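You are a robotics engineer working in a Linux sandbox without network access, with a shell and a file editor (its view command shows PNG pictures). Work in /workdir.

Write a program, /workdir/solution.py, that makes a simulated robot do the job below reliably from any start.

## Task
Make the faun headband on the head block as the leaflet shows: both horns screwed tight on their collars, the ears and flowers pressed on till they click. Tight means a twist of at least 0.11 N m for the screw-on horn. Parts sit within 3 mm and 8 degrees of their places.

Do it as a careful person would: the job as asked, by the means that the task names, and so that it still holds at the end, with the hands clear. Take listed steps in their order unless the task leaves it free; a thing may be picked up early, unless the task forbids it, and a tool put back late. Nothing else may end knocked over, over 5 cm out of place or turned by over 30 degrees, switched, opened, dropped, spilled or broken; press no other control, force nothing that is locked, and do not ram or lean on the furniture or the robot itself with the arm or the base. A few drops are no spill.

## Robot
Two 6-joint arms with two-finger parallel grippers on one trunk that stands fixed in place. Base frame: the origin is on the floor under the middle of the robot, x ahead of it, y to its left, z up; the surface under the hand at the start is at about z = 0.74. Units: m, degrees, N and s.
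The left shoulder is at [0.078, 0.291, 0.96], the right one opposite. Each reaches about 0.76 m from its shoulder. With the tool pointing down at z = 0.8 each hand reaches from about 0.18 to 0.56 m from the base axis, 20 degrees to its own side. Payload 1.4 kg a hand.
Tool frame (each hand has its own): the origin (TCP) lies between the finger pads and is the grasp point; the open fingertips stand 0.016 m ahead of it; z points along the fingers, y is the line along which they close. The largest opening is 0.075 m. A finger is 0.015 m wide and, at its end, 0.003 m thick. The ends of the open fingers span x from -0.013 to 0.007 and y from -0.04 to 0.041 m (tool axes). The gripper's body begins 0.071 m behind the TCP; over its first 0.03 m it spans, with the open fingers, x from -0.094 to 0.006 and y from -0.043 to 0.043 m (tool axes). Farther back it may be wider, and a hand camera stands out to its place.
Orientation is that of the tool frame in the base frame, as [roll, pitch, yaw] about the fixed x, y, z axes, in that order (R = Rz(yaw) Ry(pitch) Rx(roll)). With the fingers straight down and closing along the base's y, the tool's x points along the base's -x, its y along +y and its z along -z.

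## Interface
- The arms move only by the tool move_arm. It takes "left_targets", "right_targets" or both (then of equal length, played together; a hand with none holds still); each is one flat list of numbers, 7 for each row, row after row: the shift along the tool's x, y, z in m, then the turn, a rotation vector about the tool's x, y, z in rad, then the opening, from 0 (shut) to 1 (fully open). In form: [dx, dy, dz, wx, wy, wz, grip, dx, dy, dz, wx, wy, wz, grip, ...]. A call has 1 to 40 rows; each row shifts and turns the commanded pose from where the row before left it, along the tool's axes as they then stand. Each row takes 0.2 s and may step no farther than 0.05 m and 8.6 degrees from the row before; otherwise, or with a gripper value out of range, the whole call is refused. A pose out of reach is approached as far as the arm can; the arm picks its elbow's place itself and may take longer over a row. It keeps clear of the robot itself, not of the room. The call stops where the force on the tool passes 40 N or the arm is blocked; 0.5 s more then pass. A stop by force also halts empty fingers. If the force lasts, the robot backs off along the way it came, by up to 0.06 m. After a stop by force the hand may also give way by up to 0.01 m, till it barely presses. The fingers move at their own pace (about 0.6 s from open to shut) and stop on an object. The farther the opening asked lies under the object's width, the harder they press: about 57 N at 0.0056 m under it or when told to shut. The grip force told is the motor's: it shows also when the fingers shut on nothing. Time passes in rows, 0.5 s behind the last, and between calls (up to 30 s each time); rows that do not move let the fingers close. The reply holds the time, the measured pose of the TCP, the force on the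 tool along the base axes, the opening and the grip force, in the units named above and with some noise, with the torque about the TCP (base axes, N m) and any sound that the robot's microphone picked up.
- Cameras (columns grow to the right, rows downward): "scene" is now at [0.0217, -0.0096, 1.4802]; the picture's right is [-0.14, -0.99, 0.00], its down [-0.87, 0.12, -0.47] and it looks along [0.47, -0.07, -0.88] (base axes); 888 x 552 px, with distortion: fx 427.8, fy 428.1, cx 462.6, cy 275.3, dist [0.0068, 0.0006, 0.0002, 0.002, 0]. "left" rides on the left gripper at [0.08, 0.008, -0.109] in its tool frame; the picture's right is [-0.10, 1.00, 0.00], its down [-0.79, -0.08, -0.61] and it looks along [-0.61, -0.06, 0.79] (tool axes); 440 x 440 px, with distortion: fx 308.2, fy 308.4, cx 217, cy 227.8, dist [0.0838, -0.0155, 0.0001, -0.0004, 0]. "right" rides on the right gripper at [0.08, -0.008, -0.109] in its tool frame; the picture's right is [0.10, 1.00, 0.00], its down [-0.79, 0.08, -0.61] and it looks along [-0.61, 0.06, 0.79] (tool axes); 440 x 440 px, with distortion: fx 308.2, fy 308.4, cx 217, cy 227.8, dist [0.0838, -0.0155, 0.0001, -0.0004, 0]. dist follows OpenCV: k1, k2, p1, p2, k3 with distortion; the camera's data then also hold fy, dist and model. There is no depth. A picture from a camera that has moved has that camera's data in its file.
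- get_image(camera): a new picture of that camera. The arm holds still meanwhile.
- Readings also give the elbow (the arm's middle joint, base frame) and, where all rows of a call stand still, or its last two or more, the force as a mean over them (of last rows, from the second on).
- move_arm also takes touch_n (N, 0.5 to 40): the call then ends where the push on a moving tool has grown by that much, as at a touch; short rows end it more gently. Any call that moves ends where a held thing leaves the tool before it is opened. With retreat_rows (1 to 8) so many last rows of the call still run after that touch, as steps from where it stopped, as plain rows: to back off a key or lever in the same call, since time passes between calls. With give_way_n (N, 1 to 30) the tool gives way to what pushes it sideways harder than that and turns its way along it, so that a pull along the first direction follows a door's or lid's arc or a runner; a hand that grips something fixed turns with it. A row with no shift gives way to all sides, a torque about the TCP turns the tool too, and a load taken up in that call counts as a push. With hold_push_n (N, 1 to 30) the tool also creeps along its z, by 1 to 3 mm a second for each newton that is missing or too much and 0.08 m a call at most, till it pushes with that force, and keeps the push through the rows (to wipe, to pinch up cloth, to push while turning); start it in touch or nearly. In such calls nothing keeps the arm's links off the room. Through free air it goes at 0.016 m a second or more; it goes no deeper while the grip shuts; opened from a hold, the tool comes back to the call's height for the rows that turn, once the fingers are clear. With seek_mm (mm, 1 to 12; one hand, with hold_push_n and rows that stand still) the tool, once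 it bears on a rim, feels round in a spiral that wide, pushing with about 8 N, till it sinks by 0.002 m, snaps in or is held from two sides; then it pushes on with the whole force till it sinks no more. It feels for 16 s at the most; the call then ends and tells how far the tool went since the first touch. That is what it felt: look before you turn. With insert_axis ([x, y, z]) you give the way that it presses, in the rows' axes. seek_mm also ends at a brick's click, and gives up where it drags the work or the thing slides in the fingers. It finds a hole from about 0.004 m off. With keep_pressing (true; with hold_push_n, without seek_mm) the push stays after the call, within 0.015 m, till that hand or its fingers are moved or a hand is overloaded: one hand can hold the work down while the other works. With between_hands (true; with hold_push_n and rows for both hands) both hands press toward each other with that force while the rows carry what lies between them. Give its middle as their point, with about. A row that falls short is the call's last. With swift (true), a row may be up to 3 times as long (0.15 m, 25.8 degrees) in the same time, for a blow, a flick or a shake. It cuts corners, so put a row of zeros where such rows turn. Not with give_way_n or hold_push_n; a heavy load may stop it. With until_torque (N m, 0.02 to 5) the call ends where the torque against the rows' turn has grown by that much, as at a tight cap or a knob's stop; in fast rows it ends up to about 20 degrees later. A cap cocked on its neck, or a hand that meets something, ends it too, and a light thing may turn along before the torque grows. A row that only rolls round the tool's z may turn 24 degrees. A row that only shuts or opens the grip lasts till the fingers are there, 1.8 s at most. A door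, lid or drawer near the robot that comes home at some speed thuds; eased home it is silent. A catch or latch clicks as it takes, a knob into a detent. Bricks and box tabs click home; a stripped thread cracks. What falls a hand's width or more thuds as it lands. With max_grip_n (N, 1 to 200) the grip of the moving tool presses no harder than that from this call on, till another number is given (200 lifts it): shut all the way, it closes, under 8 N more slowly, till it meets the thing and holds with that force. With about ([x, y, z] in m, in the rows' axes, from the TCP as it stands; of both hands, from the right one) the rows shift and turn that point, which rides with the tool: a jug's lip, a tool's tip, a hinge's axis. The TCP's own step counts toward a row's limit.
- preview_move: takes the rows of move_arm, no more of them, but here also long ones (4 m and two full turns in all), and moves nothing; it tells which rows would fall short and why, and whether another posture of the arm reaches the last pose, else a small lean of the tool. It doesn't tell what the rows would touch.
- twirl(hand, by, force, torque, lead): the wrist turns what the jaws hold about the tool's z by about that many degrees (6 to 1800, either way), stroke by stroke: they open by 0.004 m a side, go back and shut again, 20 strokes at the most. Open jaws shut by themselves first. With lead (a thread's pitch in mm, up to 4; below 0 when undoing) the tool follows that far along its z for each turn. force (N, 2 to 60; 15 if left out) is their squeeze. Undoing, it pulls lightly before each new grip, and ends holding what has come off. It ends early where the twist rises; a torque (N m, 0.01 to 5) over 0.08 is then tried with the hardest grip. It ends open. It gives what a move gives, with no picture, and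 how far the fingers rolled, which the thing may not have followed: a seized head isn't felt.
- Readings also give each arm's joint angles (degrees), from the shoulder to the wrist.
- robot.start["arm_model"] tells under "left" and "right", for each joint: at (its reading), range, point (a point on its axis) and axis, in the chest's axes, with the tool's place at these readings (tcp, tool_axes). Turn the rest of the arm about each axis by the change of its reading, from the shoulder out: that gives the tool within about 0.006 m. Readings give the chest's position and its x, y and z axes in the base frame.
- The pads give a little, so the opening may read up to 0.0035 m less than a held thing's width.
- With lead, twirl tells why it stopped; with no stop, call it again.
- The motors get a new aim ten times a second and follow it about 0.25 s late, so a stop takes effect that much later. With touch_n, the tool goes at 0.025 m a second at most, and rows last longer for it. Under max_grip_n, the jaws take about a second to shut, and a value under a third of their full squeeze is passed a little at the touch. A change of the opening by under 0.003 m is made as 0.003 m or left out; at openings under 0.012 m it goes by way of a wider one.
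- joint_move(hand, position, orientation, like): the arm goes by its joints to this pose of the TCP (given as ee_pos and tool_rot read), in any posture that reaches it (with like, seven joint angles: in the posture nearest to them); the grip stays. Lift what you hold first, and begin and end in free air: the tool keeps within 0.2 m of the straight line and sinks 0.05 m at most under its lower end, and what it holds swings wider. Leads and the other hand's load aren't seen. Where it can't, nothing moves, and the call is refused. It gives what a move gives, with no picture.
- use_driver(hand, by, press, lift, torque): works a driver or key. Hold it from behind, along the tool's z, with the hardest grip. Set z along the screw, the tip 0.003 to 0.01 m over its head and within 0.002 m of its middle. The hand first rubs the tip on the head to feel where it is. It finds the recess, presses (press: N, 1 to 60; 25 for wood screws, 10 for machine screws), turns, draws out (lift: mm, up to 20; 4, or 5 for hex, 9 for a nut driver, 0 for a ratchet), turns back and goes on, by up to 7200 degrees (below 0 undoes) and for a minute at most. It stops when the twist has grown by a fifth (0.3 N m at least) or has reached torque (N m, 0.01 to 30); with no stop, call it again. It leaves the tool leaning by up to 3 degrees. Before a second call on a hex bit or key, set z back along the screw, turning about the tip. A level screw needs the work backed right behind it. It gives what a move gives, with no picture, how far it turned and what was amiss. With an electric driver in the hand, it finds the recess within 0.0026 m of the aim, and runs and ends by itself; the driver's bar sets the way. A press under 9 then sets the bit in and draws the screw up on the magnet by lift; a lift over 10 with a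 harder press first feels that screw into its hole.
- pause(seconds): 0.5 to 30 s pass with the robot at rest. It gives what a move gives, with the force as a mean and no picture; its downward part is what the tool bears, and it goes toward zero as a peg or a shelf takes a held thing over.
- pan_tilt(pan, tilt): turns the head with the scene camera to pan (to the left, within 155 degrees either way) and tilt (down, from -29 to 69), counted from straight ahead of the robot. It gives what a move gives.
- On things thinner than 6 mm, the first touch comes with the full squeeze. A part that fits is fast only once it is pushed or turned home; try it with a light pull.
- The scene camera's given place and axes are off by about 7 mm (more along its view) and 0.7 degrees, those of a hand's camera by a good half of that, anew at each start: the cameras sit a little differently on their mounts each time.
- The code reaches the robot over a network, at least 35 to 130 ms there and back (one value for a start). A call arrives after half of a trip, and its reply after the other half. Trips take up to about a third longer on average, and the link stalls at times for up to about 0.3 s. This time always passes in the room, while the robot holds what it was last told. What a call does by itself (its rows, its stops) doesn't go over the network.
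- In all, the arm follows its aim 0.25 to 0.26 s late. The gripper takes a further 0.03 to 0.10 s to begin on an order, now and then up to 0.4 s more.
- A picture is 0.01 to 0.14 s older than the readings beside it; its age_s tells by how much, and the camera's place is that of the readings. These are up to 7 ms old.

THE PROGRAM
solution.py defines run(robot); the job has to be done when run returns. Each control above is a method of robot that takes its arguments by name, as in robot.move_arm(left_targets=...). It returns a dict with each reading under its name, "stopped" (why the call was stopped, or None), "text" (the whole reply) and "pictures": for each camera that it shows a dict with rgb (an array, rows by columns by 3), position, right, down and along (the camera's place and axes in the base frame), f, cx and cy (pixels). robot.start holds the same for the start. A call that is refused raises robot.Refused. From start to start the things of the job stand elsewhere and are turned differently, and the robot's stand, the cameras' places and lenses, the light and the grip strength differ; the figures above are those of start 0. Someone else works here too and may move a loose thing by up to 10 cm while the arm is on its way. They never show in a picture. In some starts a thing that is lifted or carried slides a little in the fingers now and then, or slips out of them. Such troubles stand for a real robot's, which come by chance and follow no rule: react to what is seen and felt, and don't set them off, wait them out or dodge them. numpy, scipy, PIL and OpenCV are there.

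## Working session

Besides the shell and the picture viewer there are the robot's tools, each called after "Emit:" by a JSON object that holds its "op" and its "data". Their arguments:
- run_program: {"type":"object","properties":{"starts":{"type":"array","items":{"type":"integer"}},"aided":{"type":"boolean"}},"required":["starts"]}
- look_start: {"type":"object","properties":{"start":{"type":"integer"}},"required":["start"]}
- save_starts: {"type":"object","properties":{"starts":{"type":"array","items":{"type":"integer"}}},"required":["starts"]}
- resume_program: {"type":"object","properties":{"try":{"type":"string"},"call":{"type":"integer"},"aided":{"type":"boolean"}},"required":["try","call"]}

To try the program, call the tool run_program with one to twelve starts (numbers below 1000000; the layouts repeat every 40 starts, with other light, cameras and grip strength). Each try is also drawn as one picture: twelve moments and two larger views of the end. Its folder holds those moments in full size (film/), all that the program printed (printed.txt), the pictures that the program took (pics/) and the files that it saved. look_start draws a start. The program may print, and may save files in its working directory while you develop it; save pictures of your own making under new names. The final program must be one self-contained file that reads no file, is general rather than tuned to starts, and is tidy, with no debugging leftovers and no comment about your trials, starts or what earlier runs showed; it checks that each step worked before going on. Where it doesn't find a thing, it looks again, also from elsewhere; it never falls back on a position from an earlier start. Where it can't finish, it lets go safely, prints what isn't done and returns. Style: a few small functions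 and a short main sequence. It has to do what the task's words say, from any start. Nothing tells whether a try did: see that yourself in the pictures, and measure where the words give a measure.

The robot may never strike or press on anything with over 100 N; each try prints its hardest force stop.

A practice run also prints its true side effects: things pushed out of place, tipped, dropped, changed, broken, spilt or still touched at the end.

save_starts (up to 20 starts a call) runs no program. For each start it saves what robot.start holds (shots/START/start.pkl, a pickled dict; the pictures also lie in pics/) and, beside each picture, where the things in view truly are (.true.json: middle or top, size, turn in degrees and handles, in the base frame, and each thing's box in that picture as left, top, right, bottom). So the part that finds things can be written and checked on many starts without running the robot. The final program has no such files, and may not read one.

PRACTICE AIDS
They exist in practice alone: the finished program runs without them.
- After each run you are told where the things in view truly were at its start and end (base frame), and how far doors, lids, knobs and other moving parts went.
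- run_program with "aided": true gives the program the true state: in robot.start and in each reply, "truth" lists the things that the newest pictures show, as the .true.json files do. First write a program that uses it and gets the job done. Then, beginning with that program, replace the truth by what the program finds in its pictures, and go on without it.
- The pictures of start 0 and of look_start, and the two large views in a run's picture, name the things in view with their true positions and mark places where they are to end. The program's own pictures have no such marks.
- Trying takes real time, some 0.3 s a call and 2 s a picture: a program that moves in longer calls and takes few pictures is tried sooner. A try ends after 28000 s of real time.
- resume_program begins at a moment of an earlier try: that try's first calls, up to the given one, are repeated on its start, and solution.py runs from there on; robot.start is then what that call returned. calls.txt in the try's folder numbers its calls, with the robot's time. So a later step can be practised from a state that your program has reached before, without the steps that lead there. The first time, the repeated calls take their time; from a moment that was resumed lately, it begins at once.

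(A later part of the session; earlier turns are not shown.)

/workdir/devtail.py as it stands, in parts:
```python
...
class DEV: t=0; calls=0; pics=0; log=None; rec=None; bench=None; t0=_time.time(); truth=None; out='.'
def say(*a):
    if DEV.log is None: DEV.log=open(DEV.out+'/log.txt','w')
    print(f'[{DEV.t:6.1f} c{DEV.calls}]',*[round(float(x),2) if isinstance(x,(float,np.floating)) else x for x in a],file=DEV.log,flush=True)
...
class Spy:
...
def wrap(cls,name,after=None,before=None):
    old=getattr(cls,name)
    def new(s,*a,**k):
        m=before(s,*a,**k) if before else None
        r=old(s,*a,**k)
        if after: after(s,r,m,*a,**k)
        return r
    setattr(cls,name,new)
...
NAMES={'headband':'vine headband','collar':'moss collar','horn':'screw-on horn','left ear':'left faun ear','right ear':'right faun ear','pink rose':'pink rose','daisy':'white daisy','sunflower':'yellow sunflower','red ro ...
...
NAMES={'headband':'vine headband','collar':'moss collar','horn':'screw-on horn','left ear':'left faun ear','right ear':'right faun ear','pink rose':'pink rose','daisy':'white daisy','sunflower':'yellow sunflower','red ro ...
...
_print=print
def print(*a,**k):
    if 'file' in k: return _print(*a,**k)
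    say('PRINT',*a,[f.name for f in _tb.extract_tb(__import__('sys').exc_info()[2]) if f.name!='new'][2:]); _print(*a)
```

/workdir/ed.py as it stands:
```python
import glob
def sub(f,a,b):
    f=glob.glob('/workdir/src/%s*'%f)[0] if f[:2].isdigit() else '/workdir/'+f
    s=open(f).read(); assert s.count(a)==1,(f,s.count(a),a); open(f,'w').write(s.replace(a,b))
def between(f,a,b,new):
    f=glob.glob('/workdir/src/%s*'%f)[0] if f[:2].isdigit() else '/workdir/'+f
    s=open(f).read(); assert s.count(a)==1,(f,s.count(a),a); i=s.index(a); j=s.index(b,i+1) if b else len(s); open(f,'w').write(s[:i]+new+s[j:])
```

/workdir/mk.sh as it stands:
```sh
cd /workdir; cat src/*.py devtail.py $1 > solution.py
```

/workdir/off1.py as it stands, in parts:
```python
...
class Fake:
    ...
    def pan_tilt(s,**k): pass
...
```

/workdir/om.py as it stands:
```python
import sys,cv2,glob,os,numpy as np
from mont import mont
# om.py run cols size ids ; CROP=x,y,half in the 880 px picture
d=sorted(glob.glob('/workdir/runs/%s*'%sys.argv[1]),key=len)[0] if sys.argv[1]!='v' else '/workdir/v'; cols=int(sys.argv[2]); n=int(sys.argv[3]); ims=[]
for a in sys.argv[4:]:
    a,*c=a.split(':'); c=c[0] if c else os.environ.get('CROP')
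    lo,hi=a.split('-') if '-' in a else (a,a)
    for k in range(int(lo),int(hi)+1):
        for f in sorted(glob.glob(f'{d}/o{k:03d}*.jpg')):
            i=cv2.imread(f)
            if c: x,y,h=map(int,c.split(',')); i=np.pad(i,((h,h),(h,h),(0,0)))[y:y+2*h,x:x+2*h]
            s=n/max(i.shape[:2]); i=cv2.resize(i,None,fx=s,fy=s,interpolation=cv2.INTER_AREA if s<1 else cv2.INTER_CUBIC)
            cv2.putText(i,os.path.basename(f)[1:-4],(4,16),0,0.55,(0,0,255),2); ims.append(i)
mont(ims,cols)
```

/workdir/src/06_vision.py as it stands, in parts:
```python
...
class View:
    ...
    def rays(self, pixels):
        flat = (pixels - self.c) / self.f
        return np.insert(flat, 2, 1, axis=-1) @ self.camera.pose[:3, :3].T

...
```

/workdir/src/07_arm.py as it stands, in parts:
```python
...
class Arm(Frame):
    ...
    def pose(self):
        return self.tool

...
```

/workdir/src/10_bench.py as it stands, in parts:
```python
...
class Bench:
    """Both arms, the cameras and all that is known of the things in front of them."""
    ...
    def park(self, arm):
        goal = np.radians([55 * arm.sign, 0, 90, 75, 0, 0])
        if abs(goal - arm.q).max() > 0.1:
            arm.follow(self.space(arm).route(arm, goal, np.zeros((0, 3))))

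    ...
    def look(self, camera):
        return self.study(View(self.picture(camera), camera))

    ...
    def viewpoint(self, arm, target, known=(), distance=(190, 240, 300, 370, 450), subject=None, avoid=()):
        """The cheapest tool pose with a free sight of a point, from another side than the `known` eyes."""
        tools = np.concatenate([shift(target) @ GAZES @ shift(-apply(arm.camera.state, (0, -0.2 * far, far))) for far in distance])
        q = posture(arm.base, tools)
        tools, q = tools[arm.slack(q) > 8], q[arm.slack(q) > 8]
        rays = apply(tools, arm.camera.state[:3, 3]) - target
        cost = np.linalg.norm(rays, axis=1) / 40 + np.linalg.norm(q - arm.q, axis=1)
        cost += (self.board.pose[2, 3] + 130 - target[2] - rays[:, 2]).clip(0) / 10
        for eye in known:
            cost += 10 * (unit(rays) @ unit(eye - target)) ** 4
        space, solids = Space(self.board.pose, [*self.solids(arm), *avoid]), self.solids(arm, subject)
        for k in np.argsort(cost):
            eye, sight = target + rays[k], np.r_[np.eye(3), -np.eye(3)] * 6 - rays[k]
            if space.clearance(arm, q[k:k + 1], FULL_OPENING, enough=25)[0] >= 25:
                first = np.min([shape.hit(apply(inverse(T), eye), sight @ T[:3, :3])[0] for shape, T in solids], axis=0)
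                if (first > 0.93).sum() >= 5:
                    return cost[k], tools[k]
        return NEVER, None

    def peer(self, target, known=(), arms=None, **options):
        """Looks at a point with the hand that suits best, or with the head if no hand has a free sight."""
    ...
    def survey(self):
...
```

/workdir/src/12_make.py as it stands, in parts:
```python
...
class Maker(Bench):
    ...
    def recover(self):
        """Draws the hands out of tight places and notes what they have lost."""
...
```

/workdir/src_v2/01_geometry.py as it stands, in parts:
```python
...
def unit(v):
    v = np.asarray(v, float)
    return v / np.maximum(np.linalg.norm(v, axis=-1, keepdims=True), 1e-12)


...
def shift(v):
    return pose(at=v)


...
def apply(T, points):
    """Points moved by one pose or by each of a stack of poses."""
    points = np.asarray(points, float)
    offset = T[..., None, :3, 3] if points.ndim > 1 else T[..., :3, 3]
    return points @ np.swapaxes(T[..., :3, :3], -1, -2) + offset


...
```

Emit:
{"op": "run_program", "data": {"starts": [0,1,8,22], "aided": true}}

```text
start 0: the program ran to its end; ended at 714 s after 291 calls; force stops 1, the hardest at 41 N; side effects: none; picture: runs/018_start0/film.png
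truly, at the start (base frame, m): vine headband middle [0.535, 0.23, 0.815], turned -90.0 degrees; moss collar middle [0.467, -0.432, 0.754], turned -49.0 degrees; moss collar middle [0.584, -0.186, 0.754], turned -167.0 degrees; screw-on horn middle [0.615, 0.139, 0.762], turned 90.0 degrees; left faun ear middle [0.346, 0.256, 0.753], turned 151.0 degrees; screw-on horn middle [0.447, -0.282, 0.761], turned 36.0 degrees; right faun ear middle [0.531, -0.239, 0.754], turned 13.0 degrees; red rose middle [0.461, -0.344, 0.761], turned -28.0 degrees; white daisy middle [0.413, 0.412, 0.752], turned -103.0 degrees; white daisy middle [0.331, 0.13, 0.752], turned -147.0 degrees; pink rose middle [0.453, 0.158, 0.761], turned 65.0 degrees; pink rose middle [0.377, -0.192, 0.761], turned -17.0 degrees; yellow sunflower middle [0.459, 0.292, 0.761], turned -85.0 degrees; head block middle [0.48, -0.025, 0.824], turned -90.0 degrees; dial thermometer middle [0.588, -0.555, 0.801], turned -90.0 degrees; headband board middle [0.48, -0.025, 0.754], turned -90.0 degrees
truly, at the end (base frame, m): vine headband middle [0.46, -0.026, 0.855], turned -90.0 degrees; moss collar middle [0.48, -0.067, 0.907], turned 70.0 degrees; moss collar middle [0.48, 0.015, 0.907], turned -133.0 degrees; screw-on horn middle [0.514, 0.073, 0.761], turned 102.0 degrees; left faun ear middle [0.346, 0.256, 0.753], turned 151.0 degrees; screw-on horn middle [0.447, -0.282, 0.761], turned 36.0 degrees; right faun ear middle [0.531, -0.239, 0.754], turned 13.0 degrees; red rose middle [0.461, -0.344, 0.761], turned -28.0 degrees; white daisy middle [0.331, 0.13, 0.752], turned -147.0 degrees; pink rose middle [0.453, 0.158, 0.761], turned 65.0 degrees; pink rose middle [0.377, -0.192, 0.761],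 turned -17.0 degrees; yellow sunflower middle [0.459, 0.292, 0.761], turned -85.0 degrees; head block middle [0.48, -0.025, 0.824], turned -90.0 degrees; headband board middle [0.48, -0.025, 0.754], turned -90.0 degrees; headband leaflet middle [0.757, -0.026, 0.873], turned -92.0 degrees; dial thermometer middle [0.588, -0.555, 0.801], turned -90.0 degrees
left horn: it is not where it was
left horn: it is not where it was
left horn: no grasp takes it to its seat
left horn: the right arm was stopped: stopped in row 10 (right hand): the force on the tool passed its limit at 41 N (the readings are from after the stop) (hand on the other arm); the commanded pose is now the measured one
left horn: it is not where it was
left horn: no grasp takes it to its seat
left horn: no grasp takes it to its seat
left horn: no grasp takes it to its seat
left horn: no grasp takes it to its seat
ouble(f'the {part.name} could not be fitted')
<run_path>.Trouble: the left horn could not be fitted

981.0003011226654 217.657279255 107

start 1: the program ran to its end; ended at 770 s after 330 calls; force stops 0; side effects: none; picture: runs/018_start1/film.png
truly, at the start (base frame, m): vine headband middle [0.52, 0.309, 0.811], turned 124.0 degrees; moss collar middle [0.434, -0.358, 0.754], turned 94.0 degrees; moss collar middle [0.354, -0.381, 0.754], turned 110.0 degrees; screw-on horn middle [0.519, 0.123, 0.76], turned 75.0 degrees; left faun ear middle [0.356, 0.167, 0.754], turned 98.0 degrees; screw-on horn middle [0.262, -0.231, 0.761], turned -155.0 degrees; right faun ear middle [0.509, -0.247, 0.753], turned -111.0 degrees; red rose middle [0.508, 0.004, 0.761], turned 41.0 degrees; white daisy middle [0.455, 0.17, 0.761], turned 101.0 degrees; white daisy middle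 [0.253, -0.301, 0.761], turned -24.0 degrees; pink rose middle [0.346, 0.27, 0.761], turned 9.0 degrees; pink rose middle [0.234, -0.124, 0.752], turned -129.0 degrees; yellow sunflower middle [0.385, 0.337, 0.761], turned -152.0 degrees; head block middle [0.38, -0.025, 0.824], turned -90.0 degrees; headband board middle [0.38, -0.025, 0.754], turned -90.0 degrees; headband leaflet middle [0.656, -0.019, 0.873], turned -89.0 degrees
truly, at the end (base frame, m): vine headband middle [0.361, -0.025, 0.855], turned -90.0 degrees; moss collar middle [0.38, 0.015, 0.907], turned 111.0 degrees; moss collar middle [0.381, -0.067, 0.907], turned -24.0 degrees; screw-on horn middle [0.519, 0.123, 0.76], turned 75.0 degrees; left faun ear middle [0.356, 0.167, 0.754], turned 98.0 degrees; screw-on horn middle [0.262, -0.231, 0.761], turned -155.0 degrees; right faun ear middle [0.509, -0.247, 0.753], turned -111.0 degrees; red rose middle [0.508, 0.004, 0.761], turned 41.0 degrees; white daisy middle [0.455, 0.17, 0.761], turned 101.0 degrees; white daisy middle [0.253, -0.301, 0.761], turned -24.0 degrees; pink rose middle [0.346, 0.27, 0.761], turned 8.0 degrees; pink rose middle [0.234, -0.124, 0.752], turned -129.0 degrees; yellow sunflower middle [0.385, 0.337, 0.761], turned -152.0 degrees; headband leaflet middle [0.656, -0.019, 0.873], turned -89.0 degrees; head block middle [0.38, -0.025, 0.824], turned -90.0 degrees; headband board middle [0.38, -0.025, 0.754], turned -90.0 degrees
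right collar: it is not where it was
right collar: it does not go onto its pin
left horn: it is not where it was
left horn: it is not where it was
left horn: it is not where it was
left horn: it is not where it was
left horn: it is not where it was
left horn: it is not where it was
left horn: it is not where it was
left horn: it is not where it was
left horn: it is not where it was
ouble(f'the {part.name} could not be fitted')
<run_path>.Trouble: the left horn could not be fitted

1027.24666762352 239.588714201 129

start 8: the program ran to its end; ended at 259 s after 117 calls; force stops 0; side effects: none; picture: runs/018_start8/film.png
truly, at the start (base frame, m): vine headband middle [0.477, 0.235, 0.811], turned -173.0 degrees; moss collar middle [0.181, -0.108, 0.75], turned -44.0 degrees; moss collar middle [0.374, -0.303, 0.754], turned -84.0 degrees; screw-on horn middle [0.429, -0.261, 0.761], turned 132.0 degrees; left faun ear middle [0.277, 0.194, 0.754], turned 17.0 degrees; screw-on horn middle [0.51, -0.399, 0.752], turned 85.0 degrees; right faun ear middle [0.4, -0.448, 0.754], turned -59.0 degrees; red rose middle [0.308, -0.487, 0.761], turned -171.0 degrees; white daisy middle [0.182, 0.246, 0.752], turned -107.0 degrees; white daisy middle [0.448, -0.21, 0.761], turned -67.0 degrees; pink rose middle [0.187, 0.363, 0.752], turned -100.0 degrees; pink rose middle [0.243, -0.426, 0.761], turned -58.0 degrees; yellow sunflower middle [0.265, 0.256, 0.761], turned 59.0 degrees; head block middle [0.33, -0.075, 0.824], turned -90.0 degrees; headband board middle [0.33, -0.075, 0.754], turned -90.0 degrees; headband leaflet middle [0.594, -0.075, 0.873], turned -92.0 degrees
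truly, at the end (base frame, m): vine headband middle [0.311, -0.075, 0.855], turned -90.0 degrees; moss collar middle [0.181, -0.108, 0.75], turned -44.0 degrees; screw-on horn middle [0.429, -0.261, 0.761], turned 132.0 degrees; left faun ear middle [0.277, 0.194, 0.754], turned 17.0 degrees; right faun ear middle [0.4, -0.448, 0.754], turned -59.0 degrees; red rose middle [0.308, -0.487, 0.761], turned -171.0 degrees; white daisy middle [0.182, 0.246, 0.752], turned -107.0 degrees; white daisy middle [0.448, -0.21, 0.761], turned -67.0 degrees; pink rose middle [0.187, 0.363, 0.752], turned -100.0 degrees; pink rose middle [0.243, -0.426, 0.761], turned -58.0 degrees; yellow sunflower middle [0.265, 0.256, 0.761], turned 58.0 degrees; head block middle [0.33, -0.075, 0.824], turned -90.0 degrees; headband board middle [0.33, -0.075, 0.754], turned -90.0 degrees; headband leaflet middle [0.594, -0.075, 0.873], turned -92.0 degrees
left collar: no grasp takes it to its seat
left collar: no grasp takes it to its seat
left collar: no grasp takes it to its seat
left collar: no grasp takes it to its seat
left collar: no grasp takes it to its seat
left collar: no grasp takes it to its seat
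left collar: no grasp takes it to its seat
left collar: no grasp takes it to its seat
left collar: no grasp takes it to its seat
ble(f'the {part.name} could not be fitted')
<run_path>.Trouble: the left collar could not be fitted

330.5637722015381 86.481581759 54

start 22: the program ran to its end; ended at 237 s after 113 calls; force stops 0; side effects: none; picture: runs/018_start22/film.png
truly, at the start (base frame, m): vine headband middle [0.543, 0.293, 0.815], turned -34.0 degrees; moss collar middle [0.412, -0.186, 0.754], turned -92.0 degrees; moss collar middle [0.668, -0.073, 0.753], turned -166.0 degrees; screw-on horn middle [0.463, -0.469, 0.754], turned -147.0 degrees; left faun ear middle [0.416, 0.409, 0.751], turned -157.0 degrees; screw-on horn middle [0.634, -0.269, 0.761], turned 91.0 degrees; right faun ear middle [0.421, -0.455, 0.751], turned 122.0 degrees; red rose middle [0.403, -0.055, 0.761], turned 163.0 degrees; white daisy middle [0.384, 0.1, 0.752], turned -59.0 degrees; white daisy middle [0.489, -0.342, 0.761], turned -179.0 degrees; pink rose middle [0.407, 0.308, 0.761], turned -64.0 degrees; pink rose middle [0.632, -0.151, 0.761], turned 146.0 degrees; yellow sunflower middle [0.642, 0.066, 0.761], turned -101.0 degrees; head block middle [0.53, -0.025, 0.824], turned -90.0 degrees; headband board middle [0.53, -0.025, 0.754], turned -90.0 degrees
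truly, at the end (base frame, m): vine headband middle [0.511, -0.025, 0.855], turned -90.0 degrees; moss collar middle [0.412, -0.186, 0.754], turned -92.0 degrees; moss collar middle [0.668, -0.073, 0.753], turned -166.0 degrees; screw-on horn middle [0.634, -0.269, 0.761], turned 91.0 degrees; red rose middle [0.403, -0.055, 0.761], turned 163.0 degrees; white daisy middle [0.384, 0.1, 0.752], turned -59.0 degrees; white daisy middle [0.489, -0.342, 0.761], turned -179.0 degrees; pink rose middle [0.407, 0.308, 0.761], turned -64.0 degrees; pink rose middle [0.632, -0.151, 0.761], turned 146.0 degrees; yellow sunflower middle [0.642, 0.066, 0.761], turned -101.0 degrees; head block middle [0.53, -0.025, 0.824], turned -90.0 degrees; headband board middle [0.53, -0.025, 0.754], turned -90.0 degrees; headband leaflet middle [0.831, -0.006, 0.873], turned -85.0 degrees; dial thermometer middle [0.638, -0.555, 0.801], turned -90.0 degrees
left collar: no grasp takes it to its seat
left collar: no grasp takes it to its seat
left collar: no grasp takes it to its seat
left collar: no grasp takes it to its seat
left collar: no grasp takes it to its seat
left collar: no grasp takes it to its seat
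left collar: no grasp takes it to its seat
left collar: no grasp takes it to its seat
left collar: no grasp takes it to its seat
ble(f'the {part.name} could not be fitted')
<run_path>.Trouble: the left collar could not be fitted

293.7342128753662 67.509761312 52
```

```bash
cd /workdir && cat > lg.sh <<'E'
# lg.sh run fromcall tocall [pattern to drop]
d=$(ls -d /workdir/runs/$1* | head -1); awk -v a=$2 -v b=$3 '{if(match($0,/ c[0-9]+\]/)) c=substr($0,RSTART+2,RLENGTH-3)+0; if(c>=a&&c<=b) print}' $d/log.txt | grep -vE "${4:-settle}" | tr -s ' ' | cut -c1-${W:-200}
E
sh lg.sh 018_start1 125 290 "settle| pic| off"; tail -3 v/load.txt; sort -k2 -n v/load.txt | tail -1
```

```text
[ 283.8 c133] LOWER left collar None [-0.8 0.1 14.9 0.3 0.4 0.3] band [ 0.1 -0.2 -0.3 -0.4 -0.2 -0.1] head [ 0.1 -0.1 0.2]
[ 288.4 c137] CONFIRM left collar None [-0.6 0.2 15.2 0.1 0.3 0.4] band [-0. -0.1 -0.3 -0.4 -0.3 -0.1] head [ 0. -0.1 0.1]
[ 288.4 c137] CHECKPOINT left collar
[ 295.8 c140] spot right collar False [ 363. -383. 753.] tilt 1.0
[ 295.8 c140] PRINT right collar: it is not where it was ['inspect']
[ 305.3 c143] spot right collar True [ 398. -291. 752.] tilt 2.0
[ 314.8 c147] PLAN right collar right w40 [-0.13 -0.22 -0.97] seat -135
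[ 338.1 c158] fingers right (0, 30) -> 37.0 30.3
[ 340.1 c160] GRABBED right collar right [-5.1 3.1 -1.2 -1.2 -1.5 -1.5]
[ 340.1 c160] PLAN right collar right w40 [-0.07 -0.14 -0.99] seat -135
[ 453.3 c238] PRINT right collar: it does not go onto its pin ['carry', 'set_on', 'lower']
[ 457.1 c239] PLAN right collar right w40 [-0.06 -0.02 -1. ] seat -135
[ 476.9 c252] LOWER right collar None [ -0.6 -0.6 -134.8 0.7 -0.8 0.7] band [-0.1 -0.1 -0.3 0.3 -0.1 -0.1] head [ 0.6 -0.2 0. ]
[ 482.0 c256] CONFIRM right collar None [ -0. -0.5 -133.8 0.6 -0.7 0.6] band [-0.1 -0.1 -0.2 0.3 -0.2 -0.1] head [ 0.4 -0.1 -0. ]
[ 482.0 c256] CHECKPOINT right collar
[ 499.1 c261] spot left horn True [530. 112. 748.] tilt 101.0
[ 499.1 c261] PLAN left horn left w32 [-0.25 0.93 -0.26] table | right w23 [-0.1 0.97 -0.24] air | left w32 [ 0.68 -0.68 -0.26] seat 0
[ 521.3 c264] PRINT left horn: it is not where it was ['grab']
[ 525.8 c267] spot left horn True [535. 121. 752.] tilt 97.0
[ 533.6 c269] spot left horn True [530. 113. 748.] tilt 103.0
[ 533.6 c269] PLAN left horn left w32 [-0.25 0.93 -0.26] table | right w23 [-0.1 0.97 -0.24] air | left w32 [ 0.68 -0.68 -0.26] seat 0
[ 552.1 c272] PRINT left horn: it is not where it was ['grab']
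[ 556.5 c275] spot left horn True [535. 120. 752.] tilt 99.0
[ 564.3 c277] spot left horn True [530. 113. 748.] tilt 103.0
[ 564.3 c277] PLAN left horn left w32 [-0.22 0.84 -0.5 ] table | right w23 [0. 1. 0.] air | left w32 [ 0.68 -0.68 -0.26] seat 0
[ 582.6 c280] PRINT left horn: it is not where it was ['grab']
[ 590.0 c283] spot left horn True [535. 120. 752.] tilt 98.0
[ 597.8 c285] spot left horn True [530. 112. 748.] tilt 103.0
[ 597.8 c285] PLAN left horn left w32 [-0.25 0.93 -0.26] table | right w23 [-0.1 0.97 -0.24] air | left w32 [ 0.68 -0.68 -0.26] seat 0
[ 615.9 c288] PRINT left horn: it is not where it was ['grab']
11:40:28 0.81 0.73 0.80 3/137 4180 Mem: 3984 582 3239 13 393 3402
11:41:28 0.82 0.75 0.81 3/137 4186 Mem: 3984 576 3252 13 387 3408
11:42:28 0.61 0.71 0.80 2/130 4206 Mem: 3984 347 3528 13 339 3637
11:30:28 1.66 1.20 0.97 5/144 4106 Mem: 3984 639 2981 13 594 3344
```

```bash
cd /workdir && sh lg.sh 018_start0 160 275 "settle| pic| off"
```

```text
[ 295.2 c160] LOWER right collar None [ -0.3 0. 120.3 0.6 0.2 0.7] band [-0. -0.3 0.2 -0.2 0.2 -0.1] head [-0.1 -0.1 -0.2]
[ 299.9 c164] CONFIRM right collar None [ 0.1 0. 120.4 0.7 0.3 0.5] band [ 0. -0.3 0.1 -0.3 -0.1 -0.1] head [-0.1 -0. -0.2]
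[ 299.9 c164] CHECKPOINT right collar
[ 311.2 c167] spot left horn True [623. 132. 757.] tilt 94.0
[ 317.9 c169] spot left horn True [610. 127. 754.] tilt 96.0
[ 317.9 c169] PLAN left horn left w32 [ 0.22 -0.84 -0.5 ] table | left w32 [ 0.48 -0.84 -0.26] seat 0
[ 339.6 c172] PRINT left horn: it is not where it was ['grab']
[ 343.7 c175] spot left horn True [626. 130. 752.] tilt 99.0
[ 350.7 c177] PLAN left horn left w32 [-0.61 0.61 -0.5 ] table | right w23 [-0.58 0.78 -0.24] air | left w32 [ 0.87 -0.5 0. ] seat 0
[ 367.3 c180] PRINT left horn: it is not where it was ['grab']
[ 374.8 c185] spot left horn True [639. 100. 753.] tilt 92.0
[ 380.8 c187] PRINT left horn: no grasp takes it to its seat ['grab', 'plan']
[ 396.5 c191] PLAN left horn left w32 [-0.25 0.93 -0.26] table | left w32 [ 0. 0.71 -0.71] table | right w32 [ 0.25 0.93 -0.26] table | right w32 [ 0. 0.87 -0.5 ] seat 0
[ 422.5 c202] fingers left (0, 30) -> 32.3 27.2
[ 424.5 c204] GRABBED left horn left [-5. -4.8 -4.6 0.3 -0.2 1.9]
[ 424.5 c204] PLAN left horn left w32 [-0.34 0.93 -0.15] air | right w23 [-0.13 -0.39 -0.91] air | left w32 [0.97 0.26 0. ] seat 0
[ 445.9 c209] PLAN left horn right w32 [ 0. 0. -1.] table | right w32 [ 0.35 0.61 -0.71] seat 0
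[ 469.5 c219] fingers right (0, 30) -> 31.8 28.2
[ 477.3 c223] GRABBED left horn right [-0.5 -0.4 -0.8 -0.4 -0.8 -1. ]
[ 477.3 c223] PLAN left horn right w32 [-0.01 0.01 -1. ] table | right w32 [ 0.35 0.61 -0.71] seat 0
[ 509.9 c233] spot left horn True [ 510. -411. 764.] tilt 98.0
[ 509.9 c233] PLAN left horn right w23 [-0.87 0. -0.5 ] air | left w32 [ 0.97 -0. -0.26] seat 0
[ 545.3 c245] fingers right (0, 30) -> 23.0 25.7
[ 547.3 c247] GRABBED left horn right [ 0. -0.3 -0.7 -0.4 0.2 -0.6]
[ 547.3 c247] PLAN left horn right w23 [-0.87 -0.01 -0.5 ] air | left w32 [ 0.97 -0. -0.26] seat 0
[ 577.3 c253] PLAN left horn left w32 [ 0.87 -0. -0.5 ] seat 0
[ 600.6 c261] fingers left (0, 30) -> 29.9 25.6
[ 606.2 c262] TEXT move_arm None ['heard: thud']
[ 610.9 c264] TEXT move_arm stopped in row 10 (right hand): the force on the tool passed its limit at 41 N (the readings are from after the stop) (hand on the other arm); the commanded pose is now the
[ 611.8 c265] TEXT joint_move None ['stops so far: 1, the hardest at 41 N']
[ 611.8 c265] PRINT left horn: the right arm was stopped: stopped in row 10 (right hand): the force on the tool passed its limit at 41 N (the readings are from after the stop) (hand on the other arm);
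[ 618.5 c266] TEXT move_arm None ['stops so far: 1, the hardest at 41 N']
[ 624.0 c267] TEXT move_arm None ['stops so far: 1, the hardest at 41 N']
[ 624.0 c268] spot left horn True [500. 68. 772.] tilt 103.0
[ 628.0 c269] TEXT move_arm None ['stops so far: 1, the hardest at 41 N']
[ 632.8 c270] TEXT move_arm None ['stops so far: 1, the hardest at 41 N']
[ 632.8 c271] spot left horn False [522. 69. 764.] tilt 100.0
[ 632.8 c271] PRINT left horn: it is not where it was ['inspect']
[ 637.5 c272] TEXT move_arm None ["left hand out of reach, approached as far as the arm can: row 4 (row 4: the arm can't take that pose from this posture; short by 0.01 m and 1.0 degrees)", 'stops so 
[ 638.3 c273] TEXT joint_move None ['stops so far: 1, the hardest at 41 N']
[ 644.6 c274] TEXT move_arm None ['stops so far: 1, the hardest at 41 N']
[ 644.6 c275] spot left horn True [511. 66. 762.] tilt 102.0
```

```bash
cd /workdir && sh lg.sh 018_start1 257 270 | grep " pic"; sh lg.sh 018_start0 165 181 | grep " pic";  sh lg.sh 018_start0 245 263 | grep -E " pic|settle"
```

```text
[ 493.3 c259] pic103 left fix [-0. -0.1 -0. -0.2 0.4 -0.5] board:0.87 Lhorn:0.68 Ldaisy:0.55 red rose:0.96
[ 499.1 c261] pic104 left fix [ 0.4 -0. 0.3 -1. -1.2 2. ] head:0.97 board:0.93 Lhorn:0.24 Lear:0.86 Ldaisy:0.68 red rose:0.95
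[ 521.3 c264] pic105 left fix [ 0.1 -0.2 0. -1. -0.7 -0.4] board:0.78 Lhorn:0.23 Ldaisy:0.43
[ 525.8 c267] pic106 left fix [ 0. 0. 0.1 0.7 -0.4 0.1] board:0.72 Lhorn:0.33 Ldaisy:0.55 red rose:0.92
[ 533.6 c269] pic107 left fix [ 0.1 -0. 0.2 -1.2 0. 1.1] head:1.00 board:0.88 Lhorn:0.32 Lear:1.00 Ldaisy:0.63 red rose:0.99
[ 311.2 c167] pic69 left fix [-0. -0.1 -0.1 -0.6 0.4 -0.7] board:0.82 Lhorn:0.44
[ 317.9 c169] pic70 left fix [-0.2 0.2 0. 0.6 1. -1.7] head:0.95 board:0.92 Lhorn:0.39 Lpink rose:0.90
[ 339.6 c172] pic71 left fix [-0. -0. -0.1 -0. 0.4 -0. ] board:0.75 Lhorn:0.44
[ 343.7 c175] pic72 left fix [ 0. 0. -0.1 0.2 -0.1 0.3] board:0.75 Lhorn:0.34
[ 350.7 c177] pic73 left fix [ 0.3 -0.2 0. -0.7 -0.9 2.5] head:0.95 board:0.79 Lhorn:0.51 Lpink rose:0.93
[ 367.3 c180] pic74 left fix [ 0.1 -0.1 -0.1 -0.2 -0.5 0. ] board:0.76 Lhorn:0.18
[ 547.3 c247] pic92 right fix [-0. 0. 0.1 -0.1 0.4 -0.2] board:0.95 Lhorn:0.41 Rhorn:0.92 red rose:0.85
[ 571.3 c250] pic93 right fix [-0. 0. 0. 0. -0. 0.] Lhorn:0.28
[ 577.3 c253] pic94 left fix [-0.1 0. 0.1 0.5 0.3 0.2] head:0.90 board:0.97 headband:0.85 Lcollar:0.62 Lhorn:0.54
[ 587.4 c256] pic95 left fix [ 0.1 0.1 -0.2 0.9 -0.5 -0.2] head:0.87 board:0.98 headband:0.76 Lcollar:0.70 Rcollar:0.45 Lhorn:0.52
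[ 591.1 c258] pic96 left fix [-0. -0. -0. 0.2 0.1 -0.4] head:0.89 board:0.94 headband:0.84 Lcollar:0.32 Lhorn:0.58
```

```bash
cd /workdir && CROP=440,480,220 python om.py 018_start1 5 300 103 104 105 106 && cp v/m.png v/m1.png && CROP=440,480,220 python om.py 018_start0 5 300 69 70 71 73 74 92 94 96 && python -c "
import cv2,numpy as np
a=cv2.imread('v/m1.png')[:300];b=cv2.imread('v/m.png');cv2.imwrite('v/m.png',np.vstack([a,b]))"
```

```text
(no output)
```

View /workdir/v/m.png

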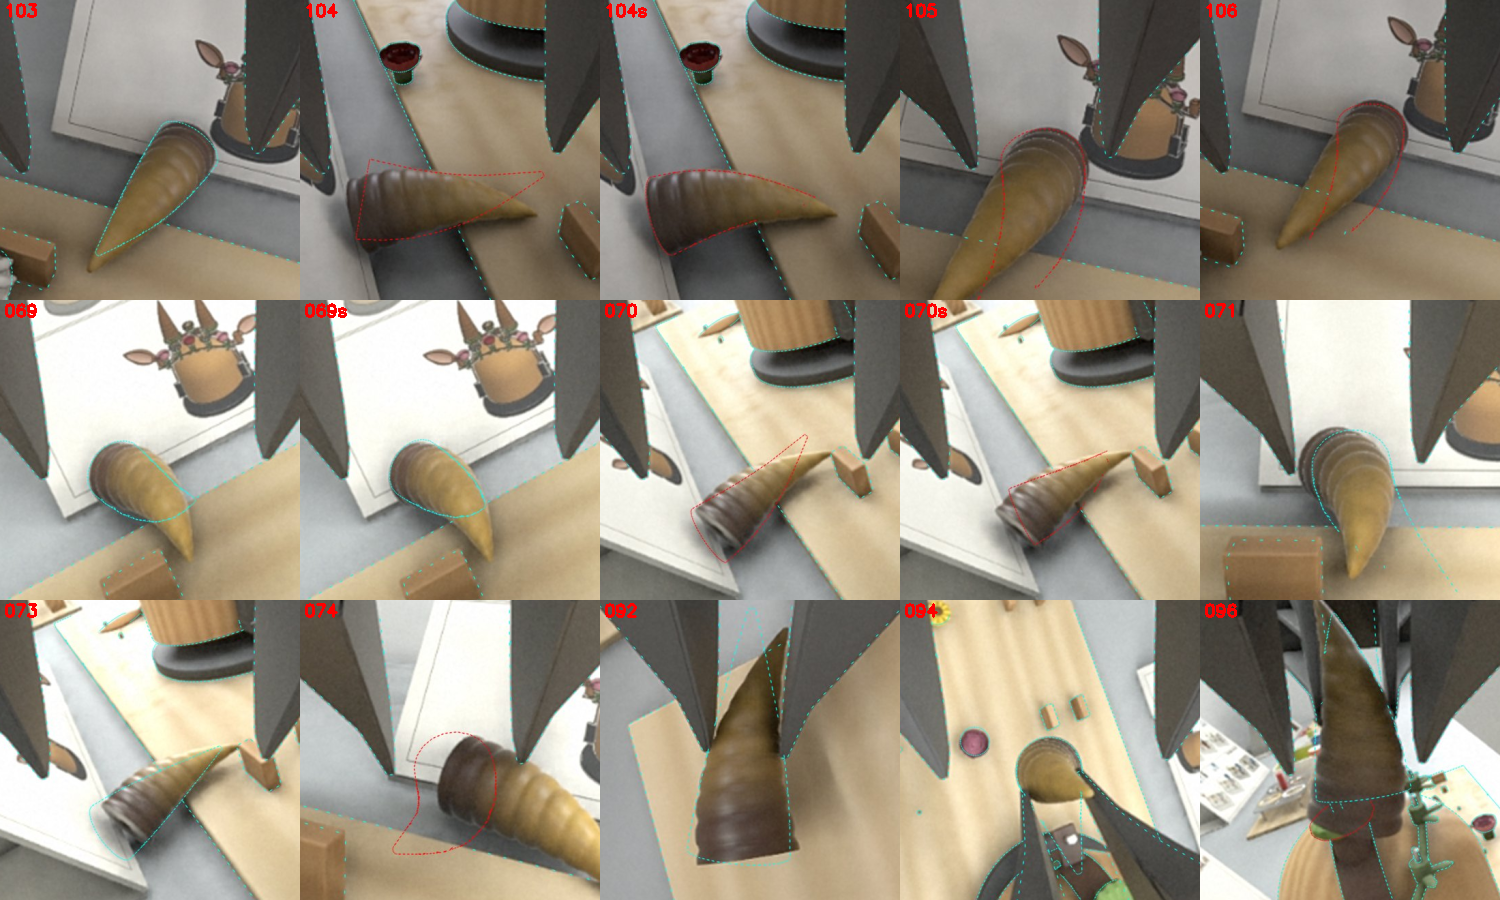

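```bash
cd /workdir && cat > t5.py <<'E'
Bench.find_parts=seeded
SEEN={}; DEV.tag=None
def _keep(s,v,m,*a):
    for t in DEV.truth or []:
        if 'centre' in t: SEEN[(t['name'],round(t['centre'][0],2),round(t['centre'][1],2))]=t
    _pk.dump(dict(pic=DEV.pic,cam=v.camera.name,pose=v.camera.pose,tint=v.camera.tint,board=s.board.pose,head=s.head.pose,arms=[(a.q,a.opening) for a in s.arms],truth=DEV.truth,tag=DEV.tag,shares=[v.shares[s.head],v.shares[s.board]]),open('views.pkl','ab'))
wrap(Bench,'picture',lambda s,r,m,*a:setattr(DEV,'pic',r)); wrap(Bench,'study',_keep)
def run(robot):
    b=Maker(Spy(robot))
    try:
        b.survey(); DEV.tag='scene'; b.look(b.scene)
        h=[t for t in SEEN.values() if t['name'] in('head block','headband board')]
        M=b.board.pose@shift(-1e3*np.r_[h[0]['centre'][:2],.749]); done=[]
        for rep in range(2):
          for t in sorted(SEEN.values(),key=lambda t:-t['centre'][1]):
            at=apply(M,1e3*np.array(t['centre']))
            if t['name'] not in NAMES.values() or any(n==t['name'] and np.linalg.norm(at-a)<8 for n,a in done): continue
            done.append((t['name'],at)); eyes=[]; DEV.tag=(t['name'],at)
            sub=min([p for p in b.parts if p.found],key=lambda p:np.linalg.norm(p.centre-at))
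            for k in range(3 if 'horn' in t['name'] else 2):
                try: eyes.append(b.peer(at,eyes,subject=sub).eye)
                except Trouble as e: print(e); b.recover()
        for a in b.arms: b.park(a)
        robot.pan_tilt(pan=150,tilt=-20)
    except Exception: say(_tb.format_exc()); _print(_tb.format_exc()[-100:])
    _print(round(_time.time()-DEV.t0),round(_time.process_time()),DEV.pics)
E
python - <<'E'
from ed import *
sub('10',"        cost += (self.board.pose[2, 3] + 130 - target[2] - rays[:, 2]).clip(0) / 10\n","        cost -= 6 * unit(rays)[:, 2] * (target[2] < self.board.pose[2, 3] + 50)\n")
E
sh mk.sh t5.py; df -h . | tail -1
```

```text
/dev/vda        252G  5.7G   76G   7% /
```

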